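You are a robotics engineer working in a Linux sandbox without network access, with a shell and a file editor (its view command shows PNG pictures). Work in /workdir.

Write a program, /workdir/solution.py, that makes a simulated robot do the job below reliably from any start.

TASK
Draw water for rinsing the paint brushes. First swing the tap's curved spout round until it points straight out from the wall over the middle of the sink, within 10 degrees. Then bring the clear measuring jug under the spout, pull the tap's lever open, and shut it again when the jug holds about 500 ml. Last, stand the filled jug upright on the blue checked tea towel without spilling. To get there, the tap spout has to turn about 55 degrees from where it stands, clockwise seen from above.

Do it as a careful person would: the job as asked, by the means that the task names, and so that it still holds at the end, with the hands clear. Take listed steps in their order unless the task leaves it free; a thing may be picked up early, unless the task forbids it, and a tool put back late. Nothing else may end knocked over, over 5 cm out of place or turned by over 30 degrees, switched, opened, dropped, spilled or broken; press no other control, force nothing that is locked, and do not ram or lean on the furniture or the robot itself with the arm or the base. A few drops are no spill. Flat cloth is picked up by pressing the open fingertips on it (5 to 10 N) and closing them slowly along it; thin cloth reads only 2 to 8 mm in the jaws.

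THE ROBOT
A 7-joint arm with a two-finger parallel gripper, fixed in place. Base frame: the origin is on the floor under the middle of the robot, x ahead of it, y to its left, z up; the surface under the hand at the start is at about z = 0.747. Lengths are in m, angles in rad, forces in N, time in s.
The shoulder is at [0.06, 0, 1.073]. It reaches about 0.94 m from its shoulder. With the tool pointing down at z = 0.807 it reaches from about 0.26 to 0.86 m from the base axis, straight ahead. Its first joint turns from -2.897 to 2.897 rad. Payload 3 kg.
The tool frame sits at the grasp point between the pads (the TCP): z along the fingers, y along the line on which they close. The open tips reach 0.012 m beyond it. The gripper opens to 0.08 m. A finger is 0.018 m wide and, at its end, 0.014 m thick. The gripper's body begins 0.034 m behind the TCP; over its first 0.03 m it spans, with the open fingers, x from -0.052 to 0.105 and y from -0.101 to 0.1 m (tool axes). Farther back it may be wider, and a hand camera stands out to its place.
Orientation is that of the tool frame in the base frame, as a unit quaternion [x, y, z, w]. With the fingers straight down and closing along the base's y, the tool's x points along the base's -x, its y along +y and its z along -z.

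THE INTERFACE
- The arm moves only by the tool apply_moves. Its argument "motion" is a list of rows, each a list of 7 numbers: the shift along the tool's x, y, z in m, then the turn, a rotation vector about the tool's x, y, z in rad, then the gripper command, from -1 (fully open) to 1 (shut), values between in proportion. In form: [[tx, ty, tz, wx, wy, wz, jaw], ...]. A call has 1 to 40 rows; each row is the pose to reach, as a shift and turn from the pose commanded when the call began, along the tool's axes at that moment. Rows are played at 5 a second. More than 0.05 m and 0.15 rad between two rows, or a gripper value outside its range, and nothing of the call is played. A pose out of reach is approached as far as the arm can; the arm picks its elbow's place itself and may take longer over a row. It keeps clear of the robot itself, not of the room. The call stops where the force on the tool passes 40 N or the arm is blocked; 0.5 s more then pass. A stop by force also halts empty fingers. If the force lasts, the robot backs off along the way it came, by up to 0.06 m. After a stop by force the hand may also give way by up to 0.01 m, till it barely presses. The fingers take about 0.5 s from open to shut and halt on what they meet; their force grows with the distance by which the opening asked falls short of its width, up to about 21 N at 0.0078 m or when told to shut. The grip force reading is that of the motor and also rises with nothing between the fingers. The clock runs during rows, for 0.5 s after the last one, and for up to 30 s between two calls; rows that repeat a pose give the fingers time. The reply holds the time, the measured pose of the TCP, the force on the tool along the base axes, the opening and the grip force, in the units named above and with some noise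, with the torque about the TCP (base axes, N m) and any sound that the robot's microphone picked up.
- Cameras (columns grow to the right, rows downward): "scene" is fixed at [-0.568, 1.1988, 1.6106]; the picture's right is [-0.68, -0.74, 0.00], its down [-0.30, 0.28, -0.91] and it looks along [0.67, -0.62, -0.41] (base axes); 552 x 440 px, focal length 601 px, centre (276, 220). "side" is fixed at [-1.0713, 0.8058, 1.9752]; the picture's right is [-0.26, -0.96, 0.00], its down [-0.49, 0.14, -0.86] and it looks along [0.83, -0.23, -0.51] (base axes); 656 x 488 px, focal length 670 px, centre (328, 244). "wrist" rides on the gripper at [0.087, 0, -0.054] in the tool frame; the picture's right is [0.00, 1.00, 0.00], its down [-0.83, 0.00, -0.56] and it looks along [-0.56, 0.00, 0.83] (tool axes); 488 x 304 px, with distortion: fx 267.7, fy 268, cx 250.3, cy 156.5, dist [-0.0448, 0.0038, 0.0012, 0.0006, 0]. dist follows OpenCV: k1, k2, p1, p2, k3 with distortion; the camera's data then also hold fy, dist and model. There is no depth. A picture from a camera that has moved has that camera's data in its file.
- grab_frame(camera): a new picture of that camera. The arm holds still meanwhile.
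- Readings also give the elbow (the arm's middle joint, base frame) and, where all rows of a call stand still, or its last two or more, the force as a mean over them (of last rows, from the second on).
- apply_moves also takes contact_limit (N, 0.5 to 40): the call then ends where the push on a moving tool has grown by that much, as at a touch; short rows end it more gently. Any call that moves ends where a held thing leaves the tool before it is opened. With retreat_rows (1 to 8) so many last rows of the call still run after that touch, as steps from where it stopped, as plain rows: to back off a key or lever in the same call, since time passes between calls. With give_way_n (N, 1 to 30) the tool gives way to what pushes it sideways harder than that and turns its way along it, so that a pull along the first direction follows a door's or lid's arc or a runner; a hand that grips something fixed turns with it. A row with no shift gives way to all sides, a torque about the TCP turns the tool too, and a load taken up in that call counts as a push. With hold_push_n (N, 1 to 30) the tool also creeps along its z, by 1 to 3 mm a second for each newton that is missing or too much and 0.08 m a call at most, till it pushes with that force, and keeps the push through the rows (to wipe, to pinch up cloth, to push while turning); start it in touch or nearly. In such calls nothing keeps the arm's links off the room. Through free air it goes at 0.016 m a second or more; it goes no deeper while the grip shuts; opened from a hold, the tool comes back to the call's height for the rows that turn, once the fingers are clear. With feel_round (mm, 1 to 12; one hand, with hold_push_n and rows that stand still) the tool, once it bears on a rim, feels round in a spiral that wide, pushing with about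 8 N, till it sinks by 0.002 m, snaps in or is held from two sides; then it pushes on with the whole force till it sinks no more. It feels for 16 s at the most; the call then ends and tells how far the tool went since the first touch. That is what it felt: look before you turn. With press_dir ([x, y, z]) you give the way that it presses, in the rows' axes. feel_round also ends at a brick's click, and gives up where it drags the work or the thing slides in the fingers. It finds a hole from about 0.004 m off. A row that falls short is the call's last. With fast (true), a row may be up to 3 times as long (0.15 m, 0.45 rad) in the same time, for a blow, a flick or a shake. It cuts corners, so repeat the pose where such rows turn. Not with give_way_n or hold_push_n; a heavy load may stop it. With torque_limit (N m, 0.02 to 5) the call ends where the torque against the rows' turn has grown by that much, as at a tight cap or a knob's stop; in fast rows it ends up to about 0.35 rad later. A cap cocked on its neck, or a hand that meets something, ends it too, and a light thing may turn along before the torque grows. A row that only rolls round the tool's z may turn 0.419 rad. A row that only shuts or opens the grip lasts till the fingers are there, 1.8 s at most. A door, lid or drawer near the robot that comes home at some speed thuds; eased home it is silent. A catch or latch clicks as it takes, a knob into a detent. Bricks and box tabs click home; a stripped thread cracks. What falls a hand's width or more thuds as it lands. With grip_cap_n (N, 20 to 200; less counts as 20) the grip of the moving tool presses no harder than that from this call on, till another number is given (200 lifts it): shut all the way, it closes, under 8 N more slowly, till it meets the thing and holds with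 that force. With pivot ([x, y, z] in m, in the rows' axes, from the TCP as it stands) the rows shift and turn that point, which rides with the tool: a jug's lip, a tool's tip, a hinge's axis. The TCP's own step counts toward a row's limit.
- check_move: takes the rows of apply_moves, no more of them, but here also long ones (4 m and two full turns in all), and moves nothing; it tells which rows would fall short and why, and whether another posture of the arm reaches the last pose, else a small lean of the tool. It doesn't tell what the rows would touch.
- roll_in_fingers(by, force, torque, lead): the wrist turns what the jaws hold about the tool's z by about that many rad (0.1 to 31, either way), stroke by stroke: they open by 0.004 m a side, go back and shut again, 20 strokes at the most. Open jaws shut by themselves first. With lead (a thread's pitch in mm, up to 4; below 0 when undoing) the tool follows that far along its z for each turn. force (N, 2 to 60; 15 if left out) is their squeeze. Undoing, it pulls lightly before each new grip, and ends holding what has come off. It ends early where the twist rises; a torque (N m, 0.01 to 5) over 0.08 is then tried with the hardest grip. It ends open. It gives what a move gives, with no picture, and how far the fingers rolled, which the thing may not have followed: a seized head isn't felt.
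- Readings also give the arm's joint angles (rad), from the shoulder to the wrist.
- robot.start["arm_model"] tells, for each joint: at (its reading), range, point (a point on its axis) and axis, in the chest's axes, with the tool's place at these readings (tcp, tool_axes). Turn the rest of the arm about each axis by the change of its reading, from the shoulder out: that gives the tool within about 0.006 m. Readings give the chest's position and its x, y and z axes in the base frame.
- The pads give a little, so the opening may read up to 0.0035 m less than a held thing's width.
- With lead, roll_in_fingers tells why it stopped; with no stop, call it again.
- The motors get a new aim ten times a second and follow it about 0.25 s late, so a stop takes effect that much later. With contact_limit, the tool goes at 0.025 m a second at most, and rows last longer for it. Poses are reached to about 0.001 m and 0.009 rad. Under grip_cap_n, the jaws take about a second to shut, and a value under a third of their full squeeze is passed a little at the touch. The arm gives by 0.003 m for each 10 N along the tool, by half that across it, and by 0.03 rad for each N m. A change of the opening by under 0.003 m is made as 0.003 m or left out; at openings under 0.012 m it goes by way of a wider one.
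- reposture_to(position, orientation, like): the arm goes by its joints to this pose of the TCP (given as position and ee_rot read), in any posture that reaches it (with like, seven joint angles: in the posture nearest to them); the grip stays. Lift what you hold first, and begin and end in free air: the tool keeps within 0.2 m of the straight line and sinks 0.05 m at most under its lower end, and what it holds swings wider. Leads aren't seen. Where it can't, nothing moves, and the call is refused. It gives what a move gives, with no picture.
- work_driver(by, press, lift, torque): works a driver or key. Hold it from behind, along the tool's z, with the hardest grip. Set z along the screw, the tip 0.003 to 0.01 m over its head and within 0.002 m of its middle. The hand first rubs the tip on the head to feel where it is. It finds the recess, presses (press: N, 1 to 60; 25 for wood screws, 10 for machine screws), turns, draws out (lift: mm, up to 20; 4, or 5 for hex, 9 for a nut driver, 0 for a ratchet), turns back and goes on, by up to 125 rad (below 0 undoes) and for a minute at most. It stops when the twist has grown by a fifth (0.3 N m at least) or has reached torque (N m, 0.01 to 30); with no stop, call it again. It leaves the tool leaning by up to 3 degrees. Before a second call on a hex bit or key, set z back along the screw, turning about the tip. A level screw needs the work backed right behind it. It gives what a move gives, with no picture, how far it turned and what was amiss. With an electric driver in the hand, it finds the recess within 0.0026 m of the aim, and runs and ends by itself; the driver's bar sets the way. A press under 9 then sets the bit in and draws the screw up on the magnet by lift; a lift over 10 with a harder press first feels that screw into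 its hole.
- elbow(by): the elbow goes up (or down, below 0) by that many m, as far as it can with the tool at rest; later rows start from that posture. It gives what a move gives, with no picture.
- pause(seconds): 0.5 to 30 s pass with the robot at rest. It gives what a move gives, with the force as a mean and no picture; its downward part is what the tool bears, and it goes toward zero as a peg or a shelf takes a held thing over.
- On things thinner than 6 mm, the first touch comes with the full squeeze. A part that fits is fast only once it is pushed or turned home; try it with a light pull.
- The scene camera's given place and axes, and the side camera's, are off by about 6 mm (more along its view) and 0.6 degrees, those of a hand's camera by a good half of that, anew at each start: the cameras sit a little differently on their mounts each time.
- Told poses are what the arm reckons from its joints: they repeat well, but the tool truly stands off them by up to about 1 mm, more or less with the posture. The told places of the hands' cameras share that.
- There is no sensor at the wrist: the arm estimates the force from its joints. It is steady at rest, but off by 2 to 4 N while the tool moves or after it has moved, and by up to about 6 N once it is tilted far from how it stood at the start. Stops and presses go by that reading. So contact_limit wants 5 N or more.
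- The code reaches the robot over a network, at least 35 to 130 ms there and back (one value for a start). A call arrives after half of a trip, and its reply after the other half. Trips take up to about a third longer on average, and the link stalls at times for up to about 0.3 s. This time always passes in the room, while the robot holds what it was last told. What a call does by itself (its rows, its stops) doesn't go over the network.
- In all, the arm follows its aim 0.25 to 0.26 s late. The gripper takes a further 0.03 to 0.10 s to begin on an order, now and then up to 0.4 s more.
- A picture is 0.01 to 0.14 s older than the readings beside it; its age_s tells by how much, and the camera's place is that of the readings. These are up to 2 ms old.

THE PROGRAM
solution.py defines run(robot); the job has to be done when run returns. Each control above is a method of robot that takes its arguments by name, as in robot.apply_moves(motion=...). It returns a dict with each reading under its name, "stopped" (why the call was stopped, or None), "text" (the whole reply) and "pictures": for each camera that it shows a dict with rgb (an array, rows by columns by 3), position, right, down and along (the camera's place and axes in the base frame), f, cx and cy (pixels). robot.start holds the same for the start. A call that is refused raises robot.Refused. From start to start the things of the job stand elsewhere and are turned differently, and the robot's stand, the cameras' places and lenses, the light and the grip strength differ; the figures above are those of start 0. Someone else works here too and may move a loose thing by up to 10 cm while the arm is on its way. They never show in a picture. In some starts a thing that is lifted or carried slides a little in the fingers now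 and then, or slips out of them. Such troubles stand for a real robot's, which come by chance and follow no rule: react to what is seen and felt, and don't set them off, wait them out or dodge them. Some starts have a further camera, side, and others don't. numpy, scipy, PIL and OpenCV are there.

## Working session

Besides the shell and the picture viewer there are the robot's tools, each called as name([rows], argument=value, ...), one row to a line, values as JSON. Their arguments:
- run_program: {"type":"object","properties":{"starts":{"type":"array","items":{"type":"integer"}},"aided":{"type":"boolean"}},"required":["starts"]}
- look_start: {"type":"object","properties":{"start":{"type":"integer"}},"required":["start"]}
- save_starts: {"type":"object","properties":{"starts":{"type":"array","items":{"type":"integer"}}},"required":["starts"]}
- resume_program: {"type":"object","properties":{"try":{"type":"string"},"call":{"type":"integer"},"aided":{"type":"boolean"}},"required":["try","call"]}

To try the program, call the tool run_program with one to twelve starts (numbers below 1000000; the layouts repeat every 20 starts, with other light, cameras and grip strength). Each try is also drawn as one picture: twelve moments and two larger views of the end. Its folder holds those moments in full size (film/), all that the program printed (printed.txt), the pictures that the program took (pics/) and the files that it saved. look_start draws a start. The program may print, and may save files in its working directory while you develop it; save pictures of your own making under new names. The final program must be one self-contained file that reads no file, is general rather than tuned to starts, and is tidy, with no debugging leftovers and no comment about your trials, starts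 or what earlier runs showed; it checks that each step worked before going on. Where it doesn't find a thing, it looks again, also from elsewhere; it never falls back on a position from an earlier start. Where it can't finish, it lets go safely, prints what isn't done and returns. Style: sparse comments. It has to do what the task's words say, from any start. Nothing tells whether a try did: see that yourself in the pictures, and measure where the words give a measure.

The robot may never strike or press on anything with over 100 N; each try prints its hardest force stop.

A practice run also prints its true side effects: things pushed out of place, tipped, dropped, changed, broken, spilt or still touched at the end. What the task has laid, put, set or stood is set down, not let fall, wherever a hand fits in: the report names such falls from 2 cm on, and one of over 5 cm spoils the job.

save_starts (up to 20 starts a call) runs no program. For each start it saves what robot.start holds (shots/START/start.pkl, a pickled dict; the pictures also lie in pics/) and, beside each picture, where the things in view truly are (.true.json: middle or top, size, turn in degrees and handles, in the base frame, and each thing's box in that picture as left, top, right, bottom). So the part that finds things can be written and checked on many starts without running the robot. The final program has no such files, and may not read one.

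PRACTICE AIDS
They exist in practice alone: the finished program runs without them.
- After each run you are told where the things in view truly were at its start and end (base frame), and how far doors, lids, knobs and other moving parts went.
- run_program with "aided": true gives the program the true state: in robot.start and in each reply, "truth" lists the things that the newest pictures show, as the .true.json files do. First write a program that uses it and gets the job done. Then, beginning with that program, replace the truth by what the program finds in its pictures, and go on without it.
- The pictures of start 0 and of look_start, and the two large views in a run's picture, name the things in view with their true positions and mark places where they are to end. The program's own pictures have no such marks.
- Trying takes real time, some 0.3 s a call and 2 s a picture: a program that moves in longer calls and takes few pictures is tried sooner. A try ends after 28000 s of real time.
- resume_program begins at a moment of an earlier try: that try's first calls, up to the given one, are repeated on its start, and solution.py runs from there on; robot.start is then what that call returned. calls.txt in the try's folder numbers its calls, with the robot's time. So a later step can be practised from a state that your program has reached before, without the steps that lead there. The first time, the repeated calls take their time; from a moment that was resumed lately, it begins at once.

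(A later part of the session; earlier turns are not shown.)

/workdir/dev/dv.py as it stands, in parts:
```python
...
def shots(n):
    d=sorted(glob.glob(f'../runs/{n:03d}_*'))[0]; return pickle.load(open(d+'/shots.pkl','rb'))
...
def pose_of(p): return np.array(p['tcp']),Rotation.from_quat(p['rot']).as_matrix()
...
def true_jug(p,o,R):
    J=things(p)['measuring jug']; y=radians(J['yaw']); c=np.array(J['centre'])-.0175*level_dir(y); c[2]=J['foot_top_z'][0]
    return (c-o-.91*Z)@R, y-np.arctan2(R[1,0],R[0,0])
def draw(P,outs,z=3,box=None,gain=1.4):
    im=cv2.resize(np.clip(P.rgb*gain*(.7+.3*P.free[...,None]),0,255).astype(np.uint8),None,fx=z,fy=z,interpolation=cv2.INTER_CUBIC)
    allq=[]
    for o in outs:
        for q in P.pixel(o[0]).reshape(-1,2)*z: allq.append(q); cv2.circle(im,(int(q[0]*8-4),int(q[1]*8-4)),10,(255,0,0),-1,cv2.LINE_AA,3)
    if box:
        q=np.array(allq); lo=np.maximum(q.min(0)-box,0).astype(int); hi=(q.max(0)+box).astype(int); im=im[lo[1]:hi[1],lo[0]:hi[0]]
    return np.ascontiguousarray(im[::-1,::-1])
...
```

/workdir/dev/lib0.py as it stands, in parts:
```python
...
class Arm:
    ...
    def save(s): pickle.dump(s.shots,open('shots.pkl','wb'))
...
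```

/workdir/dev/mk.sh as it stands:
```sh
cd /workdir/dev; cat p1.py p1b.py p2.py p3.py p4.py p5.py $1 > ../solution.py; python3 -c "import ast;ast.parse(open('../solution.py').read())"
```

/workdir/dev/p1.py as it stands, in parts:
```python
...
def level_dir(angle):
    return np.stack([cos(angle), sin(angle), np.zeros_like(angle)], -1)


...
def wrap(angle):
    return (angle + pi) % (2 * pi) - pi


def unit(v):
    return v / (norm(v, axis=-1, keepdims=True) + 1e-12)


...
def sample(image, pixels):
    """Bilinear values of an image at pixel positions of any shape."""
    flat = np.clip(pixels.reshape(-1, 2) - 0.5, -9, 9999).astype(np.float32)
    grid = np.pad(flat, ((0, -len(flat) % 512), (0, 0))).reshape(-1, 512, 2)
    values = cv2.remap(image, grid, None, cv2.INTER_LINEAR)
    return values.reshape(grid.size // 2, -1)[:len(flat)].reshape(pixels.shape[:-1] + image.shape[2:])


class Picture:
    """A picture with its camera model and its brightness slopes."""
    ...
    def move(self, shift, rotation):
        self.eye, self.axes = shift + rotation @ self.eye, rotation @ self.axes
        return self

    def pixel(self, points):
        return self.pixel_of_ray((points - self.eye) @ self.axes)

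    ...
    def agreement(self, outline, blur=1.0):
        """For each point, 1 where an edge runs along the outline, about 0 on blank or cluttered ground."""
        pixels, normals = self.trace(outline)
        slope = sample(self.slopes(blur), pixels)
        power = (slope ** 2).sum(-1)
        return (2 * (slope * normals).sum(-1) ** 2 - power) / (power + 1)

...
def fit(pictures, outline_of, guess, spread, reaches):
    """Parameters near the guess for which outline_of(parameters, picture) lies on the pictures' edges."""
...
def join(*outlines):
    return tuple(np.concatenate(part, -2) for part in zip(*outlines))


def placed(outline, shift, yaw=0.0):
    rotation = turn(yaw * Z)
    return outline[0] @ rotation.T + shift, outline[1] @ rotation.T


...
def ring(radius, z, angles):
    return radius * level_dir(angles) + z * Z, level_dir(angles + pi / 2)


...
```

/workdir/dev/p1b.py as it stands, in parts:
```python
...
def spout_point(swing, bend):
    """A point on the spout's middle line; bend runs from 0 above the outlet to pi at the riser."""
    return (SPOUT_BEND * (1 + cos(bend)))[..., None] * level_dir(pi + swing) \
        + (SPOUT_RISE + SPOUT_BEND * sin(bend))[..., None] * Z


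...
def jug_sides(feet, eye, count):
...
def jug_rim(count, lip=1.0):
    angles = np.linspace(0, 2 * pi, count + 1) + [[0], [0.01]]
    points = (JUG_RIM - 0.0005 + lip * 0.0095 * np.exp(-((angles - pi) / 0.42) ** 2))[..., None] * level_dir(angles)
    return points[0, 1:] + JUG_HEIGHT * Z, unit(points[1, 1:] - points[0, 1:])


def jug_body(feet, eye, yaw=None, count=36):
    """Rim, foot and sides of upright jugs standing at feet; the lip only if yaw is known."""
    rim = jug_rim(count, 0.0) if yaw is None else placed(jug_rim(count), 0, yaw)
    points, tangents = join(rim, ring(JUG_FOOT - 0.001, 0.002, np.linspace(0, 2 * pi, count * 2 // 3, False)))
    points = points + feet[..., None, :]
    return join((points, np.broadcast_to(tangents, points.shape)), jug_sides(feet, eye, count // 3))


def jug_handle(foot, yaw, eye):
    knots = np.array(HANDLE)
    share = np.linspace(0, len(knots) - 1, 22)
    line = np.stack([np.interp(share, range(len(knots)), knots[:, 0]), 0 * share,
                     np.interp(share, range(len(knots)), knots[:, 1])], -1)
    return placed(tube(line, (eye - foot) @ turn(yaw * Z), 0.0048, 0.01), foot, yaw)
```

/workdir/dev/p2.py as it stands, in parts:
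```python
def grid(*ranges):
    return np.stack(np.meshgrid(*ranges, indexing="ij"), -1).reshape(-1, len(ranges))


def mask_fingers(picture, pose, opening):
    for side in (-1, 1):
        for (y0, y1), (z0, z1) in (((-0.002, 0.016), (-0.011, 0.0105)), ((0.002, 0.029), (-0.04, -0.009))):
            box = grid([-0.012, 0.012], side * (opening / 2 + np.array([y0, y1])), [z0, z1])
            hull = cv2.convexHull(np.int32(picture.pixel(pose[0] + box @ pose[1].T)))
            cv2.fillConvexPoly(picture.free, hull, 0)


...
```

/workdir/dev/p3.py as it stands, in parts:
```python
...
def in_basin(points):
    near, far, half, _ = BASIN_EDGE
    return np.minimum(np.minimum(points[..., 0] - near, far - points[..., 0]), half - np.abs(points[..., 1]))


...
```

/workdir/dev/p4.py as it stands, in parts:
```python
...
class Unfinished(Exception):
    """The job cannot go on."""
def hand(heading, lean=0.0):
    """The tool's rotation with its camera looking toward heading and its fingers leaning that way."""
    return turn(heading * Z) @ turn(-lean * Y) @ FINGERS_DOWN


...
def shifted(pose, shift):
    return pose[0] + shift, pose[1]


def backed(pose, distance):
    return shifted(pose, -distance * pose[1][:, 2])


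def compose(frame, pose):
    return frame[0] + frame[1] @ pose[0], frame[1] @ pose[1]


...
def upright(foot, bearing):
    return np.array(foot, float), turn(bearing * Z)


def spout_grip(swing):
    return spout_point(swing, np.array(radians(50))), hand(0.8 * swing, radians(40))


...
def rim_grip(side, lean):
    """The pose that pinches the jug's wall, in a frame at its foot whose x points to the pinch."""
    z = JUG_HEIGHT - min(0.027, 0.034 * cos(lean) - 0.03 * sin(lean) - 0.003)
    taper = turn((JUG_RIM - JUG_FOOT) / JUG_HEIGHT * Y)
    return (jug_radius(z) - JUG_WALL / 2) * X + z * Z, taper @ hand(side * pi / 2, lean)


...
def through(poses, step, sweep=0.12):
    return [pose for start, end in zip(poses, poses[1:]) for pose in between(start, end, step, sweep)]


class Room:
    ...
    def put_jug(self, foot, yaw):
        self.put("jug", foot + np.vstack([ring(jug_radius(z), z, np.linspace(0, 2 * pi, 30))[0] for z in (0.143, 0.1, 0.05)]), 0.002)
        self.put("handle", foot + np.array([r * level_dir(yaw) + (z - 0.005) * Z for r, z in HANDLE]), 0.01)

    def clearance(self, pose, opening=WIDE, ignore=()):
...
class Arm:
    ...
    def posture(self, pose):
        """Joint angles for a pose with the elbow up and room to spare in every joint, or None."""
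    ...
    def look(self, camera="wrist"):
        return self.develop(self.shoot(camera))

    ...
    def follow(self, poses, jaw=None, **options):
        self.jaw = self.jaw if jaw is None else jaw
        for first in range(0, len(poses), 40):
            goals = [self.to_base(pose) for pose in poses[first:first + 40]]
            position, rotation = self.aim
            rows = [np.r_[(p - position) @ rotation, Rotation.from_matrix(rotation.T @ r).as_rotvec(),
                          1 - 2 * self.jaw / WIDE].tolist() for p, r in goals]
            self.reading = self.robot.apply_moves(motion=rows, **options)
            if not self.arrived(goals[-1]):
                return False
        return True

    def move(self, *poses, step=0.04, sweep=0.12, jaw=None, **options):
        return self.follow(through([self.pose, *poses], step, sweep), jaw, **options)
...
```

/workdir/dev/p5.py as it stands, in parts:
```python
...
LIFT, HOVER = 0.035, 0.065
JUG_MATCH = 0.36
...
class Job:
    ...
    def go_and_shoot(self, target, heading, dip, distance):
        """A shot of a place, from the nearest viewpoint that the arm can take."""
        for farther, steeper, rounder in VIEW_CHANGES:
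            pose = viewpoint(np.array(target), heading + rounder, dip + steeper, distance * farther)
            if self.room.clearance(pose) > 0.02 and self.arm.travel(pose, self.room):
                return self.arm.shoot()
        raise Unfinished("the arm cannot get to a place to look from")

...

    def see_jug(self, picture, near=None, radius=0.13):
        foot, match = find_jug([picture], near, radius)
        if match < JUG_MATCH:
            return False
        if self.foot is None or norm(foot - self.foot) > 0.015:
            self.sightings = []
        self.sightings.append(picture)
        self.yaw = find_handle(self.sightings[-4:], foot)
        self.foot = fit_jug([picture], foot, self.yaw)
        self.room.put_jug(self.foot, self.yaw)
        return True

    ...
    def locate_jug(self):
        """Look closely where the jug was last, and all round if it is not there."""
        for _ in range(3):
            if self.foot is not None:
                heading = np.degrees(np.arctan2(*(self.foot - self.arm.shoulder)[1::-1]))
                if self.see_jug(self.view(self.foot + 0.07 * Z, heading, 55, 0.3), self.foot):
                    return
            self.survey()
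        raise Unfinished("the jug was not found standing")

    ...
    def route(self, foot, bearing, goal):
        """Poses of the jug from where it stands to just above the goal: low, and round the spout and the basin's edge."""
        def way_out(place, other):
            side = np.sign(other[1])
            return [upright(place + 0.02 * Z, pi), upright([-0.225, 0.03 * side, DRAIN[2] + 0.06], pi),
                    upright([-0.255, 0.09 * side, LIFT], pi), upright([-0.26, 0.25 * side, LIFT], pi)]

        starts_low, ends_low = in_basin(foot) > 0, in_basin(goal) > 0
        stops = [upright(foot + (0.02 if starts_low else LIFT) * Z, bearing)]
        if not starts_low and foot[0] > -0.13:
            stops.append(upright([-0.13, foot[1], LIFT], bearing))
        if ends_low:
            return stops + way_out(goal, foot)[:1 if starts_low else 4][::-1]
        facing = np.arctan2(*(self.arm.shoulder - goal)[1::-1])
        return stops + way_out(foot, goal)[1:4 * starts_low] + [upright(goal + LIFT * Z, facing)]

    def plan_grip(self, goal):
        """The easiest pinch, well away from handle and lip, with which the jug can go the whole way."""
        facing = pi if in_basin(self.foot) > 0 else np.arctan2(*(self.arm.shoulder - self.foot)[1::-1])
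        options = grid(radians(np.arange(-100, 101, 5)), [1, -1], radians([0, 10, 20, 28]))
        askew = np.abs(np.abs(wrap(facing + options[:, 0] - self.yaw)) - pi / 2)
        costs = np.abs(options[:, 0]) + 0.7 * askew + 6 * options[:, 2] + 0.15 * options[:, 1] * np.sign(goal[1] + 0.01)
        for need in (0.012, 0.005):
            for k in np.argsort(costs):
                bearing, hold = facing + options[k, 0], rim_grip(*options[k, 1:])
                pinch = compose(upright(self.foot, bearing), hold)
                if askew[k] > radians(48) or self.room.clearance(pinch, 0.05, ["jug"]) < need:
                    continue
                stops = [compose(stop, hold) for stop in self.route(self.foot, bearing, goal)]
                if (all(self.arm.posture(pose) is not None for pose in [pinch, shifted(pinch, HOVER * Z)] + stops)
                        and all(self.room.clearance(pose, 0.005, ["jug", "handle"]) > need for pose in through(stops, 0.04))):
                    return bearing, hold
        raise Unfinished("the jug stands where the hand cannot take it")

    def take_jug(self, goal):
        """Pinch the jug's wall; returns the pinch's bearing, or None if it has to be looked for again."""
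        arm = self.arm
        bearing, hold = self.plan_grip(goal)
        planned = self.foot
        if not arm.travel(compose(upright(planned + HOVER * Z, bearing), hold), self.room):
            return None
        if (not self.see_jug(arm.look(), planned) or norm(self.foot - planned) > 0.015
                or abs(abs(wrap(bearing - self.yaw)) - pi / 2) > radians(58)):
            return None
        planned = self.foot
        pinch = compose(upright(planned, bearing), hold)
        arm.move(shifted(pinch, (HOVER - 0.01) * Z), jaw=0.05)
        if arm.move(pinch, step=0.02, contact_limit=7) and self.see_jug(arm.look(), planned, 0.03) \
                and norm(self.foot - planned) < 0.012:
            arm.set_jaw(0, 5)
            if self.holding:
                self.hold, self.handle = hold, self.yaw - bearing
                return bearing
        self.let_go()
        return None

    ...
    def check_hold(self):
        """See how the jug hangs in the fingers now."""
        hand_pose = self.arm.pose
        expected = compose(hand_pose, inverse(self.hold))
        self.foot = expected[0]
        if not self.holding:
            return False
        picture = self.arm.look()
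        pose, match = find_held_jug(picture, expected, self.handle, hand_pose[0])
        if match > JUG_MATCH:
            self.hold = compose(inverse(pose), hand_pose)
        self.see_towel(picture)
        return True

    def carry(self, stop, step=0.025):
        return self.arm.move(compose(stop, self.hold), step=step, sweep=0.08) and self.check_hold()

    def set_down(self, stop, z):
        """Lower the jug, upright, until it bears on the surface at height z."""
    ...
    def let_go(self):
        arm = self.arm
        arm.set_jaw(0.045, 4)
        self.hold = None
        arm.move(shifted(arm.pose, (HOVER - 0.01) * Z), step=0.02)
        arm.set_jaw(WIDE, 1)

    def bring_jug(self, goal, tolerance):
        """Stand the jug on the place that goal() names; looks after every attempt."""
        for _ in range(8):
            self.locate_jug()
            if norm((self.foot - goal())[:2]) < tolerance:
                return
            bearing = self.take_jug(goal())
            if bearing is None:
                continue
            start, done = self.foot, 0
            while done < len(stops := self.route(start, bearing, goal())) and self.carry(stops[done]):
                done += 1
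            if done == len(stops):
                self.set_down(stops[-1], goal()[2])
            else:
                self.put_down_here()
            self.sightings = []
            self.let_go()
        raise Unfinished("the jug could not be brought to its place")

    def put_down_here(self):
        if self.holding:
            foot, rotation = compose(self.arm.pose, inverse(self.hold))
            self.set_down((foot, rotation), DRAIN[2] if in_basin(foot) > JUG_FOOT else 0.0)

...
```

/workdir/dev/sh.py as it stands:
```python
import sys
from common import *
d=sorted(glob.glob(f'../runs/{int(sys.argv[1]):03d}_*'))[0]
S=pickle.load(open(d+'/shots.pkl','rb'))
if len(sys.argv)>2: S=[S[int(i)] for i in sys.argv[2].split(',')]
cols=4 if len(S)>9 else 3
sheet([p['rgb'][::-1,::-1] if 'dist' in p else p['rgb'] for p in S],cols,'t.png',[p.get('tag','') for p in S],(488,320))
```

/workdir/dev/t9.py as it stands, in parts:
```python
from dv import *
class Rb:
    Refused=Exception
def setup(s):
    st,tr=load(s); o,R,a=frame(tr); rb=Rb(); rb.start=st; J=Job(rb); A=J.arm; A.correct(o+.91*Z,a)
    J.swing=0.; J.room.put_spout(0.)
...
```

```bash
cd /workdir/dev; cat > t10.py <<'EOF'
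from t9 import *
J,A=setup(10); facing=np.arctan2(*(A.shoulder-J.foot)[1::-1])
for lean in (20,28):
  for side in (1,-1):
    b=facing+radians(40); hold=rim_grip(side,radians(lean))
    stops=[compose(s,hold) for s in J.route(J.foot,b,J.filling_place)]
    print(lean,side,[A.posture(p) is not None for p in stops],np.array([J.room.clearance(p,.005,['jug','handle']) for p in through(stops,.04)]).round(3))
for s in (4,8,12,16,10):
    J,A=setup(s)
    for f in (.8,.6,.5):
        g=lambda sw:(spout_point(sw,np.array(radians(50))),hand(f*sw,radians(40)))
        print(s,f,[None if q is None else q[[3,5]].round(2) for q in map(A.posture,[backed(g(radians(55)),.07),g(radians(55)),g(0.)])])
EOF
python3 t10.py
```

```text
20 1 [True, True, False, False, False, False] [0.069 0.107 0.131 0.14  0.142 0.147 0.147 0.147 0.147 0.147 0.147 0.147 0.147 0.147 0.147 0.147 0.145 0.146 0.145 0.112 0.08  0.066 0.06  0.057 0.055 0.049 0.036 0.047 0.037]
20 -1 [False, True, True, True, True, True] [-0.02   0.017  0.055  0.078  0.083  0.096  0.12   0.146  0.147  0.147  0.147  0.145  0.141  0.144  0.146  0.146  0.143  0.121  0.101  0.069  0.039  0.028  0.02   0.01   0.032  0.049  0.036  0.038
  0.037]
28 1 [True, True, False, False, False, False] [0.075 0.113 0.131 0.14  0.142 0.148 0.148 0.148 0.148 0.148 0.148 0.148 0.148 0.148 0.148 0.148 0.148 0.148 0.148 0.118 0.086 0.072 0.065 0.062 0.065 0.049 0.036 0.047 0.056]
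28 -1 [False, True, True, True, True, True] [-0.053 -0.016  0.022  0.045  0.05   0.065  0.091  0.119  0.122  0.119  0.125  0.127  0.126  0.132  0.139  0.142  0.133  0.112  0.09   0.058  0.03   0.02   0.014  0.008  0.027  0.049  0.036  0.047
  0.056]
4 0.8 [array([1.05, 1.48]), array([1.18, 1.33]), array([2.01, 0.55])]
4 0.6 [array([1.28, 1.27]), array([1.33, 1.14]), array([2.01, 0.55])]
4 0.5 [array([1.37, 1.17]), array([1.4 , 1.05]), array([2.01, 0.55])]
8 0.8 [array([1.09, 1.35]), array([1.16, 1.22]), array([1.88, 0.54])]
8 0.6 [array([1.29, 1.15]), array([1.3 , 1.04]), array([1.88, 0.54])]
8 0.5 [array([1.37, 1.06]), array([1.36, 0.95]), array([1.88, 0.54])]
12 0.8 [array([0.82, 1.52]), array([0.98, 1.36]), array([1.91, 0.56])]
12 0.6 [array([1.13, 1.28]), array([1.18, 1.16]), array([1.91, 0.56])]
12 0.5 [array([1.23, 1.18]), array([1.25, 1.07]), array([1.91, 0.56])]
16 0.8 [None, array([0.76, 1.43]), array([1.84, 0.57])]
16 0.6 [array([0.98, 1.33]), array([1.03, 1.2 ]), array([1.84, 0.57])]
16 0.5 [array([1.11, 1.22]), array([1.12, 1.11]), array([1.84, 0.57])]
10 0.8 [array([1.36, 1.3 ]), array([1.43, 1.16]), array([2.06, 0.52])]
10 0.6 [array([1.52, 1.12]), array([1.55, 0.99]), array([2.06, 0.52])]
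10 0.5 [array([1.59, 1.03]), array([1.59, 0.91]), array([2.06, 0.52])]
```

```bash
cd /workdir/dev; python3 - <<'EOF'
s=open('p4.py').read()
s=s.replace("hand(0.8 * swing","hand(0.6 * swing")
open('p4.py','w').write(s)
s=open('p5.py').read()
a=s.index('        starts_low, ends_low ='); b=s.index('        planned = self.foot\n        if not arm.travel')
s=s[:a]+'''        starts_low, ends_low = in_basin(foot) > 0, in_basin(goal) > 0
        stops = [upright(foot + (0.02 if starts_low else LIFT) * Z, bearing)]
        if starts_low and ends_low:
            return stops + way_out(goal, foot)[:1]
        if starts_low:
            return stops + way_out(foot, goal)[1:] + [upright(goal + LIFT * Z, self.facing(goal))]
        if ends_low:
            off_wall = [upright([-0.13, foot[1], LIFT], bearing)] if foot[0] > -0.12 else []
            return stops + off_wall + way_out(goal, foot)[::-1]
        return stops + [upright(goal + LIFT * Z, bearing)]

    def facing(self, place):
        """The direction from a place to the robot."""
        return np.arctan2(*(self.arm.shoulder - place)[1::-1])

    def plan_grip(self, goal, leans):
        """The easiest pinch, well away from handle and lip, with which the jug can go the whole way."""
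        facing = pi if in_basin(self.foot) > 0 else self.facing(self.foot)
        options = grid(radians(np.arange(-100, 101, 5)), [1, -1], radians(leans))
        askew = np.abs(np.abs(wrap(facing + options[:, 0] - self.yaw)) - pi / 2)
        costs = np.abs(options[:, 0]) + 0.7 * askew + 6 * options[:, 2] + 0.15 * options[:, 1]
        for k in np.argsort(costs):
            bearing, hold = facing + options[k, 0], rim_grip(*options[k, 1:])
            pinch = compose(upright(self.foot, bearing), hold)
            if askew[k] > radians(48) or self.room.clearance(pinch, 0.05, ["jug"]) < 0.01:
                continue
            stops = [compose(stop, hold) for stop in self.route(self.foot, bearing, goal)]
            if (all(self.arm.posture(pose) is not None for pose in [shifted(pinch, HOVER * Z), pinch] + stops)
                    and all(self.room.clearance(pose, 0.005, ["jug", "handle"]) > 0.01 for pose in through(stops, 0.04))):
                return bearing, hold
        return None

    def take_jug(self, bearing, hold):
        """Pinch the jug's wall; False if it has to be looked for again."""
        arm = self.arm
'''+s[b:]
s=s.replace('''self.room):
            return None
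        if (not self.see_jug''','''self.room):
            return False
        if (not self.see_jug''').replace('''> radians(58)):
            return None''','''> radians(58)):
            return False''').replace('''                return bearing
        self.let_go()
        return None''','''                return True
        self.let_go()
        return False''')
a=s.index('            bearing = self.take_jug(goal())'); b=s.index('            self.sightings = []\n            self.let_go()')
s=s[:a]+'''            start, place = self.foot, goal
            grip = self.plan_grip(goal(), [0, 10])
            if grip is None:  # fetch it nearer first, with a leaning hand
                place = lambda: start - 0.13 * X
                grip = self.plan_grip(place(), [0, 10, 20, 28, 35])
            if grip is None:
                raise Unfinished("the jug stands where the hand cannot take it")
            if not self.take_jug(*grip):
                continue
            start, done = self.foot, 0
            while done < len(stops := self.route(start, grip[0], place())) and self.carry(stops[done]):
                done += 1
            if done == len(stops):
                self.set_down(stops[-1], place()[2])
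            else:
                self.put_down_here()
'''+s[b:]
s=s.replace("heading = np.degrees(np.arctan2(*(self.foot - self.arm.shoulder)[1::-1]))","heading = np.degrees(wrap(self.facing(self.foot) + pi))")
open('p5.py','w').write(s)
EOF
cat > t11.py <<'EOF'
from t9 import *
import time
rng=np.random.default_rng(0)
for s in range(20):
    J,A=setup(s); f0=J.foot.copy(); row=''
    for k in range(8):
        J.foot=f0.copy()
        if k:
            while True:
                J.foot=f0+level_dir(np.array(rng.uniform(0,7)))*.1
                if J.foot[1]>.32 and J.foot[0]<0.0 and norm(J.foot-[-.07,.62,0])>.15: break
            J.yaw=rng.uniform(0,7)
        J.room.put_jug(J.foot,J.yaw)
        g=J.plan_grip(J.filling_place,[0,10])
        if g: row+=' %d'%round(1e3*(.145-g[1][0][2])); continue
        g=J.plan_grip(J.foot-.13*X,[0,10,20,28,35])
        row+=' S%d'%round(1e3*(.145-g[1][0][2])) if g else ' FAIL%s/%d'%(J.foot[:2].round(2),np.degrees(J.yaw))
    print(s,row,flush=True)
EOF
python3 t11.py; sh mk.sh rec.py
```

```text
0  27 27 27 27 25 27 S19 27
1  27 27 27 27 27 27 27 27
2  27 27 25 27 27 27 25 27
3  27 27 27 27 27 27 27 27
4  27 27 27 27 27 27 27 27
5  27 27 27 27 27 27 27 27
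6  27 27 27 27 27 27 27 27
7  27 27 27 27 27 27 27 27
8  S13 S19 27 S19 S8 27 FAIL[-0.02  0.46]/210 S19
9  27 27 27 27 27 27 27 27
10  S19 27 25 27 27 27 27 27
11  27 FAIL[-0.02  0.42]/34 27 S13 S13 27 27 27
12  27 27 27 27 27 S25 27 27
13  27 27 27 27 27 27 27 27
14  27 27 27 27 27 27 27 27
15  27 S19 S13 27 S19 S13 27 27
16  27 27 S13 27 S13 27 27 27
17  27 27 27 27 27 27 27 27
18  27 27 S19 27 27 27 27 27
19  27 27 27 S19 27 27 27 S19
```

run_program(starts=[0], aided=true)

```text
start 0: the program ran to its end; ended at 144 s after 100 calls; force stops 0; side effects: none; picture: runs/009_start0/film.png
truly, at the start (base frame, m): tap spout middle [0.67, 0.438, 1.182], turned to 55.0 degrees (shut 0.0, open 60.0); measuring jug middle [0.344, 0.711, 0.982], turned 119.0 degrees; tea towel middle [0.021, 0.655, 0.913], its own corners [[0.22, 0.692, 0.911], [0.215, 0.694, 0.913], [0.211, 0.689, 0.914], [0.208, 0.686, 0.916]], 26% lying open
truly, at the end (base frame, m): tap spout middle [0.601, 0.46, 1.182], turned to -0.1 degrees (shut 0.0, open 60.0); measuring jug middle [0.344, 0.711, 0.982], turned 119.0 degrees; tea towel middle [0.021, 0.655, 0.913], its own corners [[0.22, 0.692, 0.911], [0.215, 0.694, 0.913], [0.211, 0.689, 0.914], [0.208, 0.686, 0.916]], 26% lying open; plug middle [0.518, 0.645, 0.926], turned -45.0 degrees; spray bottle trigger middle [0.194, 0.878, 1.135], turned to -0.0 degrees (shut 0.0, open 20.0); spray bottle middle [0.168, 0.904, 1.045], turned 135.0 degrees; tap lever middle [0.698, 0.473, 0.982], turned to -0.0 degrees (shut 0.0, open 40.0)
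truly, parts that move: tap spout turns from 0 (shut) to 60 (open) degrees: 55 at the start, -0.2 to 55.2 on the way, -0.1 at the end; tap lever turns from 0 (shut) to 40 (open) degrees: -0 at the start, -0 to -0 on the way, -0 at the end; spray bottle trigger turns from 0 (shut) to 20 (open) degrees: -0 at the start, -0 to -0 on the way, -0 at the end
 0 spout -0.1 lever -0.0 towel [-350  548]
      = find_jug (array([-88.5, 348.6,  -3. ]), 0.27)
#78 112.8 let_go apply p[-143  324  118] F[-2  4  1] op45.0
#79 114.1 let_go apply p[-143  323  174] F[-1  2  0] op45.0
#80 115.1 let_go apply p[-143  323  174] F[-1  2  0] op79.9
#81 117.9 go_and_shoot repos p[-169  314  263] F[0 3 1] op79.9
#82   pic 26 bring_jug/locate_jug/view/go_and_shoot JUG [-87 342   0] yaw 74 tilt 0 spout -0.1 towel [-350  548]
      = find_jug (array([-93.5, 343.6,   3. ]), 0.59)
      = find_handle 74
      = fit_jug [-92.  344.4   1.3]
#83 121.2 take_jug repos p[-145  322  184] F[-1  1  0] op79.9
#84   pic 27 bring_jug/take_jug JUG [-87 342   0] yaw 74 tilt 0 spout -0.1 lever -0.0 towel [-350  548]
      = find_jug (array([-91. , 344.4,   0. ]), 0.4)
      = find_handle 72
      = fit_jug [-90.7 344.9   0.1]
#85 123.0 take_jug apply p[-144  323  174] F[2 1 1] op50.0
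#86 125.7 take_jug apply p[-143  323  118] F[-1  2  1] op50.0
#87   pic 28 bring_jug/take_jug JUG [-87 342   0] yaw 74 tilt 0 spout -0.1 lever -0.0 towel [-350  548]
      = find_jug (array([-88.7, 347.9,  -3. ]), 0.26)
#88 127.3 let_go apply p[-143  323  118] F[-1  2  1] op45.0
#89 128.7 let_go apply p[-144  323  173] F[1 2 0] op45.0
#90 129.7 let_go apply p[-144  323  173] F[1 2 0] op79.9
#91 132.5 go_and_shoot repos p[-169  313  263] F[-1  2  1] op79.9
#92   pic 29 bring_jug/locate_jug/view/go_and_shoot JUG [-87 342   0] yaw 74 tilt 0 spout -0.1 towel [-350  548]
      = find_jug (array([-93.7, 343.9,   3. ]), 0.58)
      = find_handle 70
      = fit_jug [-92.3 344.3   1.7]
#93 135.9 take_jug repos p[-145  323  184] F[-1  1  1] op79.9
#94   pic 30 bring_jug/take_jug JUG [-87 342   0] yaw 74 tilt 0 spout -0.1 lever -0.0 towel [-350  548]
      = find_jug (array([-90.3, 344.3,   0. ]), 0.38)
      = find_handle 72
      = fit_jug [-90.5 345.    0.1]
#95 137.1 take_jug apply p[-144  323  174] F[-1  2  1] op50.0
#96 139.8 take_jug apply p[-143  323  119] F[0 4 0] op50.0
#97   pic 31 bring_jug/take_jug JUG [-87 342   0] yaw 74 tilt 0 spout -0.1 lever -0.0 towel [-350  548]
      = find_jug (array([-90.5, 346. ,   3. ]), 0.24)
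#98 141.3 let_go apply p[-143  323  118] F[-1  4  0] op45.0
#99 142.7 let_go apply p[-143  323  173] F[0 1 0] op45.0
#100 143.6 let_go apply p[-143  323  173] F[0 1 0] op79.9
Stopped: the jug could not be brought to its place. Not done: bringing the jug under the spout, drawing the water, standing the jug on the towel.
FRAME ERR [ 4.5 -1.2  1.2] 0.23
```

```bash
cd /workdir/dev; head -62 ../runs/009_start0/printed.txt | cut -c1-200; python3 sh.py 9 0,2,3,4,5,6,7,8,9,10,11,12
```

```text
#1   pic 0 find_bench JUG [-87 342   0] yaw 74 tilt 0 spout 55.0 towel [-350  548]
      = find_mount_error [1.5 2.5 3.8]
#2   pic 1 find_bench JUG [-87 342   0] yaw 74 tilt 0 spout 55.0 towel [-350  548]
      = search_sink 0.8248643
#3 2.9 go_and_shoot repos p[-373    0  414] F[0 0 1] op79.9
#4   pic 2 find_bench/measure_tap/go_and_shoot JUG [-87 342   0] yaw 74 tilt 0 spout 55.0 towel [-350  548]
#5 5.1 go_and_shoot repos p[-323  126  409] F[1 1 1] op79.9
#6   pic 3 find_bench/measure_tap/go_and_shoot JUG [-87 342   0] yaw 74 tilt 0 spout 55.0 towel [-350  548]
#7 8.4 go_and_shoot repos p[-347 -165  409] F[-1  3  1] op79.9
#8   pic 4 find_bench/measure_tap/go_and_shoot JUG [-87 342   0] yaw 74 tilt 0 spout 55.0 towel [-350  548]
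      = fit_bench (array([ 5.6, 14.1,  1.4]), -1.15, array([ 0.07, -0.14,  0.  ]), 0.64)
      = find_swing 54.0
      = fit_bench (array([-0.2, -0.6, -0.2]), -0.08, array([-0.02,  0.  ,  0.  ]), 0.62)
#9 10.7 swing_spout repos p[-129 -150  384] F[-2  3  3] op79.9
#10 14.1 swing_spout apply p[ -92 -126  330] F[-2  2  4] op79.9
#11 15.6 swing_spout apply p[ -92 -126  330] F[-3  3  4] op29.7
#12 19.9 swing_spout apply p[-156    0  330] F[-1  3  4] op22.9
#13 21.4 swing_spout apply p[-156    0  330] F[-2  4  4] op79.9
#14 22.6 swing_spout apply p[-207    1  391] F[1 3 2] op79.9
#15 24.1 go_and_shoot repos p[-372    0  409] F[0 4 2] op79.9
#16   pic 5 swing_spout/see_spout/view/go_and_shoot JUG [-87 342   0] yaw 74 tilt 0 spout -0.1 towel [-350  548]
      = find_swing 0.5
#17 26.0 go_and_shoot repos p[-345  257  364] F[1 3 0] op79.9
#18   pic 6 bring_jug/locate_jug/survey/view/go_and_shoot JUG [-87 342   0] yaw 74 tilt 0 spout -0.1 towel [-350  548]
      = find_jug (array([-89., 346.,  -3.]), 0.67)
      = find_handle 74
      = fit_jug [-89.7 345.9  -2.3]
      = find_towel (array([-351. ,  551.9,    4. ]), 0.116)
      = find_bottle None
#19 28.4 go_and_shoot repos p[-322  402  373] F[0 2 0] op79.9
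#20   pic 7 bring_jug/locate_jug/survey/view/go_and_shoot JUG [-87 342   0] yaw 74 tilt 0 spout -0.1 towel [-350  548]
      = find_jug (array([-91., 344.,   0.]), 0.65)
      = find_handle 74
      = fit_jug [-90.  343.9  -0.2]
      = find_towel (array([-321.8,  553.9,    4. ]), 0.116)
      = find_bottle [-99. 584.   0.]
#21 31.2 go_and_shoot repos p[-169  313  263] F[1 1 1] op79.9
#22   pic 8 bring_jug/locate_jug/view/go_and_shoot JUG [-87 342   0] yaw 74 tilt 0 spout -0.1 lever -0.0 towel [-350  548]
      = find_jug (array([-93. , 343.9,   3. ]), 0.59)
      = find_handle 70
      = fit_jug [-92.1 344.3   1.5]
#23 34.4 take_jug repos p[-145  323  185] F[-1  2  0] op79.9
#24   pic 9 bring_jug/take_jug JUG [-87 342   0] yaw 74 tilt 0 spout -0.1 lever -0.0 towel [-350  548]
      = find_jug (array([-90.1, 345.3,   0. ]), 0.39)
      = find_handle 72
      = fit_jug [-90.5 345.3   0.2]
#25 36.4 take_jug apply p[-143  323  173] F[0 2 1] op50.0
#26 39.1 take_jug apply p[-143  324  118] F[-1  2  0] op50.0
#27   pic 10 bring_jug/take_jug JUG [-87 342   0] yaw 74 tilt 0 spout -0.1 lever -0.0 towel [-350  548]
      = find_jug (array([-88.5, 348.3,  -3. ]), 0.28)
#28 40.7 let_go apply p[-144  324  118] F[-1  2  0] op45.0
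#29 42.1 let_go apply p[-143  323  174] F[-1  2 -1] op45.0
#30 43.0 let_go apply p[-143  323  173] F[-1  2  0] op79.9
#31 45.9 go_and_shoot repos p[-169  313  263] F[-2  1  0] op79.9
#32   pic 11 bring_jug/locate_jug/view/go_and_shoot JUG [-87 342   0] yaw 74 tilt 0 spout -0.1 towel [-350  548]
      = find_jug (array([-92.5, 344.3,   3. ]), 0.59)
      = find_handle 74
      = fit_jug [-90.9 344.9   1.2]
#33 49.2 take_jug repos p[-144  323  184] F[0 2 0] op79.9
#34   pic 12 bring_jug/take_jug JUG [-87 342   0] yaw 74 tilt 0 spout -0.1 lever -0.0 towel [-350  548]
      = find_jug (array([-90.9, 344.9,   0. ]), 0.43)
      = find_handle 72
```

View /workdir/dev/t.png

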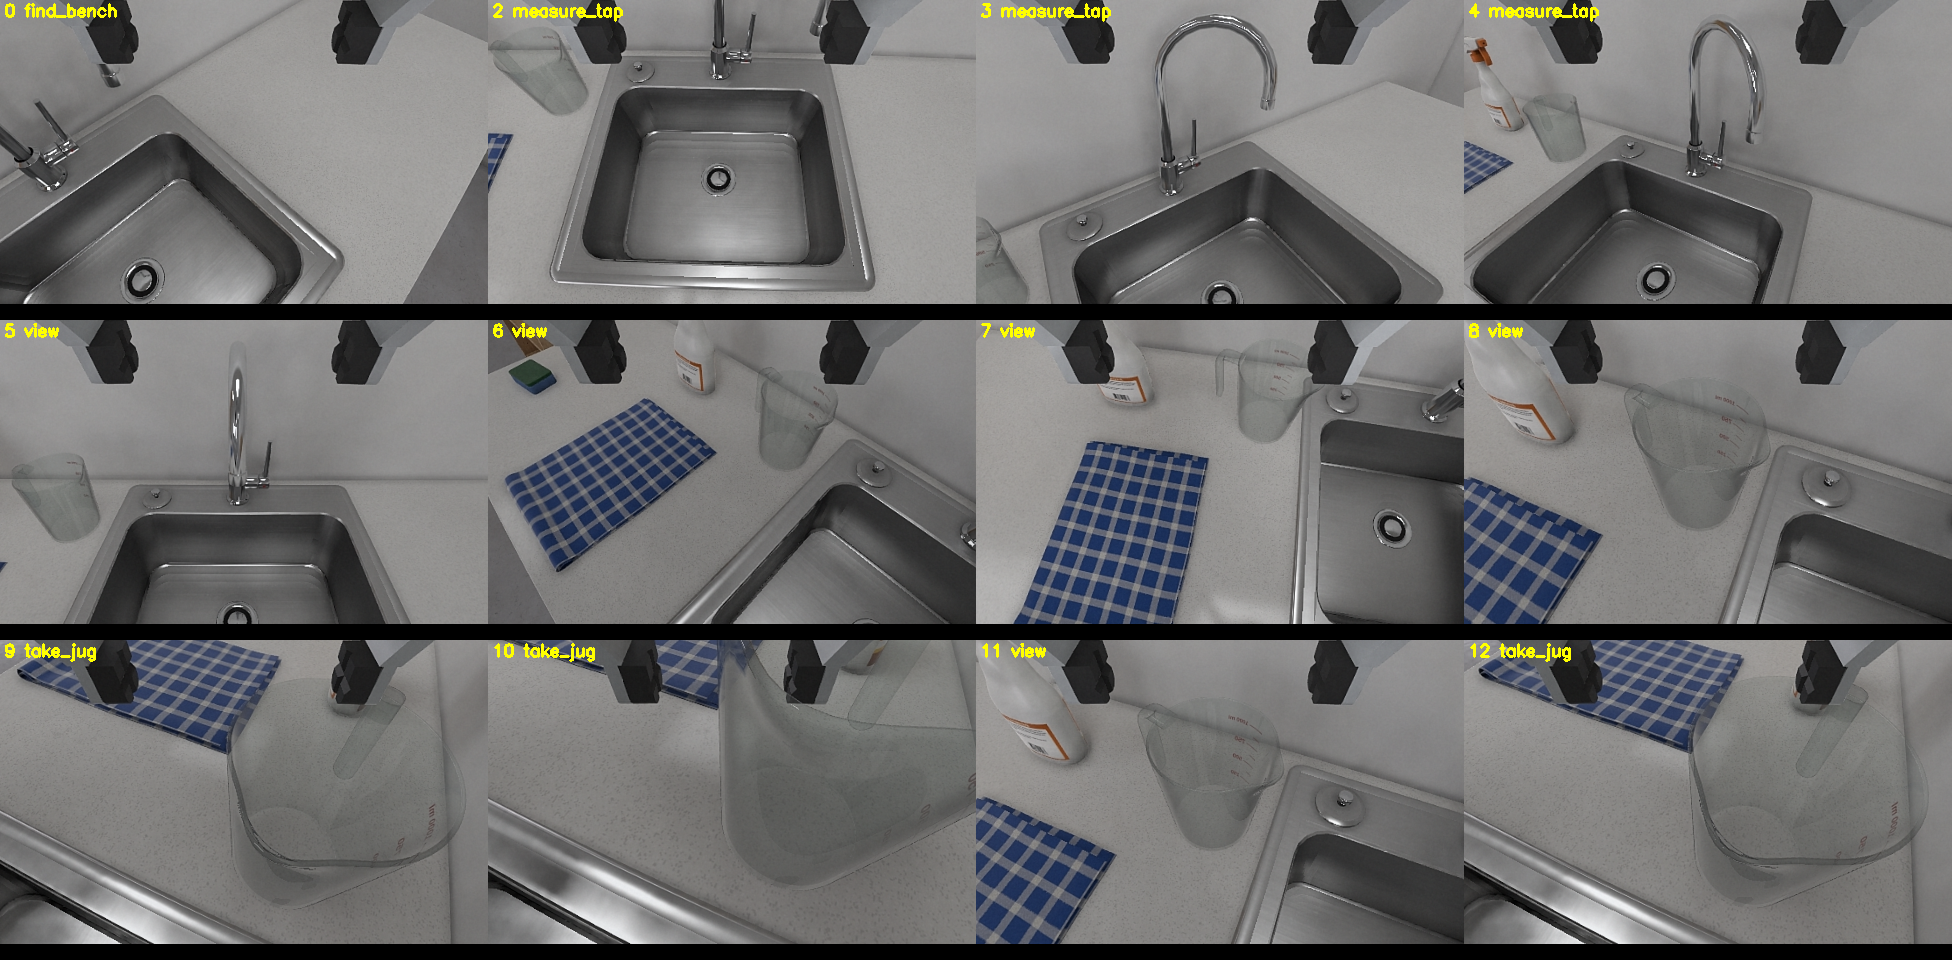

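```bash
cd /workdir/dev; cat >> dv.py <<'EOF'
def dev(p):
    P=Picture(p); M=p['mount']; P.axes=P.axes@M[1].T; P.eye=P.eye-P.axes@M[0]; mask_fingers(P,pose_of(p),p['opening'])
    return P.move(-p['origin']@p['basis'],p['basis'].T)
def tjug(p): 
    B=p['basis']; return true_jug(p,p['origin']-.91*Z,B)
EOF
cat > t12.py <<'EOF'
from dv import *
S=shots(9); ims=[]
for k in (9,10):
    P=dev(S[k]); f,y=tjug(S[k]); ol=jug_body(f,P.eye,y,72); ims.append(draw(P,[ol,jug_handle(f,y,P.eye)],z=2,gain=1.5))
    a=P.agreement(ol); v=sample(P.free,P.pixel(ol[0]))>.9; print(f,a.mean(),a[v].mean(),v.mean(),a[:72].mean(),a[72:120].mean(),a[120:].mean())
Image.fromarray(np.vstack(ims)).save('t.png')
EOF
python3 t12.py
```

```text
[-0.0927  0.3432 -0.0012] 0.19305223871463434 0.20144581431092282 0.9583333333333334 0.16434581588042457 0.1687113869061142 0.2604527247744691
[-0.0927  0.3432 -0.0012] 0.0851136125987245 0.1374341193145583 0.5892857142857143 0.01288145086994183 0.19558811742048296 0.08298735037014006
```

View /workdir/dev/t.png

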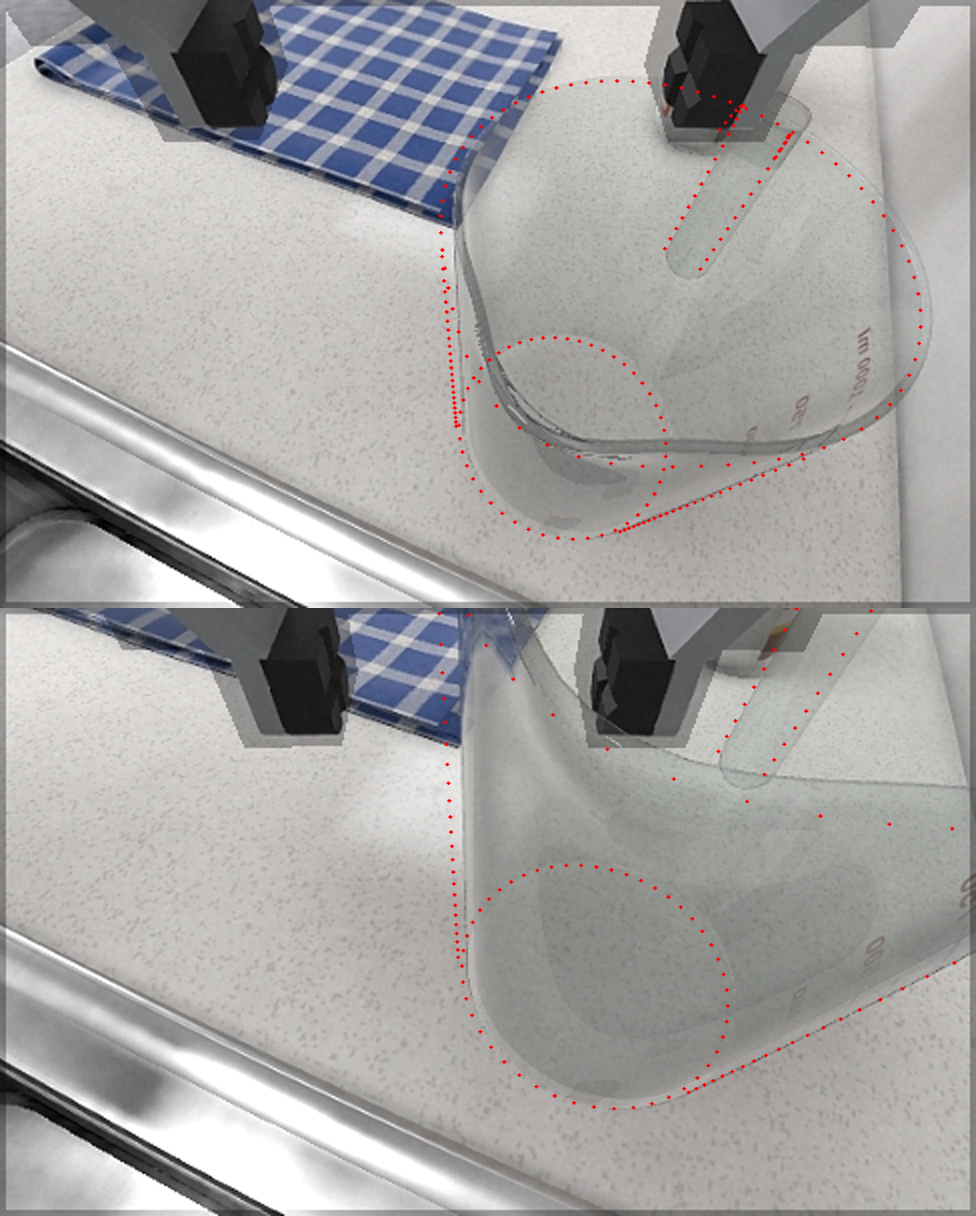

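```bash
cd /workdir/dev; cat > t13.py <<'EOF'
from dv import *
def model(p,eye,yaw,foot):
    rim_r,foot_r,lip,wid,drop,H=p
    ang=np.linspace(0,2*pi,180,False)+[[0],[.01]]
    g=np.exp(-((ang-pi)/wid)**2)
    pts=(rim_r+lip*g)[...,None]*level_dir(ang)+(H-drop*g)[...,None]*Z
    rim=placed((pts[0],unit(pts[1]-pts[0])),foot,yaw)
    b=np.arctan2(*(eye-foot)[1::-1])
    return join(rim,placed(ring(foot_r,.002,np.linspace(0,2*pi,60,False)),foot),jug_sides(foot,eye,24))
S=shots(9); ims=[]
ks=(8,9,10,12,13); pics=[dev(S[k]) for k in ks]; f,y=tjug(S[9])
def ol(p,P): return model(p[4:],P.eye,p[3],p[:3])
g=np.r_[-.0905,.3453,0,y,.0595,.049,.0095,.42,0,.145]
r=fit(pics,ol,g,np.array([.003]*3+[.05,.001,.001,.003,.1,.003,.002]),(10,8,6,4,3,2)); print(r,np.degrees(r[3]))
for P in pics: print(P.agreement(ol(r,P)).mean(),P.agreement(ol(r,P),2).mean(),P.agreement(ol(r,P),3).mean())
Image.fromarray(np.vstack([draw(P,[ol(r,P)],z=2,gain=1.5) for P in pics[1:3]])).save('t.png')
EOF
python3 t13.py
```

```text
[-0.0907  0.3452  0.0031  1.2786  0.0597  0.0479  0.0096  0.3578 -0.001   0.142 ] 73.25738166770803
0.5637296830492318 0.5775719668359336 0.5245615036678137
0.47497056117886277 0.4130083334819817 0.39417168705249495
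0.16997165890316593 0.15258279022956414 0.1313448410234922
0.48645471192598283 0.41467556799764044 0.4052938808514418
0.15989042550514926 0.14870637637280554 0.12772883175427138
```

View /workdir/dev/t.png

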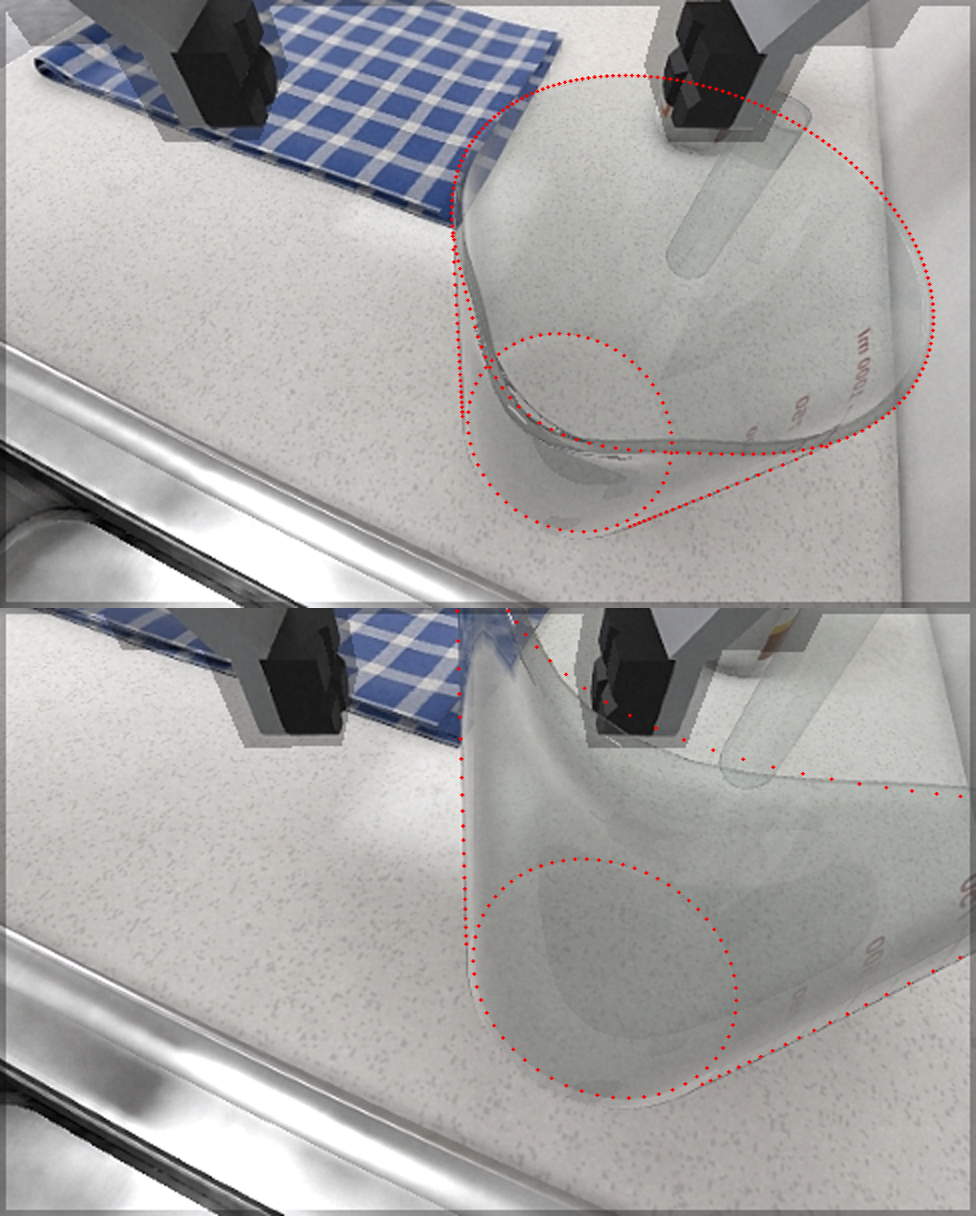

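```bash
cd /workdir/dev; python3 - <<'EOF'
s=open('p1b.py').read()
s=s.replace("/ 0.42) ** 2","/ 0.37) ** 2"); open('p1b.py','w').write(s)
s=open('p5.py').read()
s=s.replace("def see_jug(self, picture, near=None, radius=0.13):","def see_jug(self, picture, near=None, radius=0.13, least=JUG_MATCH):").replace("        if match < JUG_MATCH:\n            return False\n        if self.foot is None","        if match < least:\n            return False\n        if self.foot is None")
s=s.replace('''        if (not self.see_jug(arm.look(), planned) or norm(self.foot - planned) > 0.015
                or abs(abs(wrap(bearing - self.yaw)) - pi / 2) > radians(58)):
            return False
        planned = self.foot
        pinch = compose(upright(planned, bearing), hold)''','''        if not self.see_jug(arm.look(), planned, 0.012, 0.25) or abs(abs(wrap(bearing - self.yaw)) - pi / 2) > radians(58):
            return False
        pinch = compose(upright(self.foot, bearing), hold)''')
s=s.replace('''        if arm.move(pinch, step=0.02, contact_limit=7) and self.see_jug(arm.look(), planned, 0.03) \\
                and norm(self.foot - planned) < 0.012:''','''        if arm.move(pinch, step=0.02, contact_limit=7):''')
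s=s.replace("        if match > JUG_MATCH:\n            self.hold = compose","        if match > 9:\n            self.hold = compose")
open('p5.py','w').write(s)
EOF
sh mk.sh rec.py
```

```text
(no output)
```

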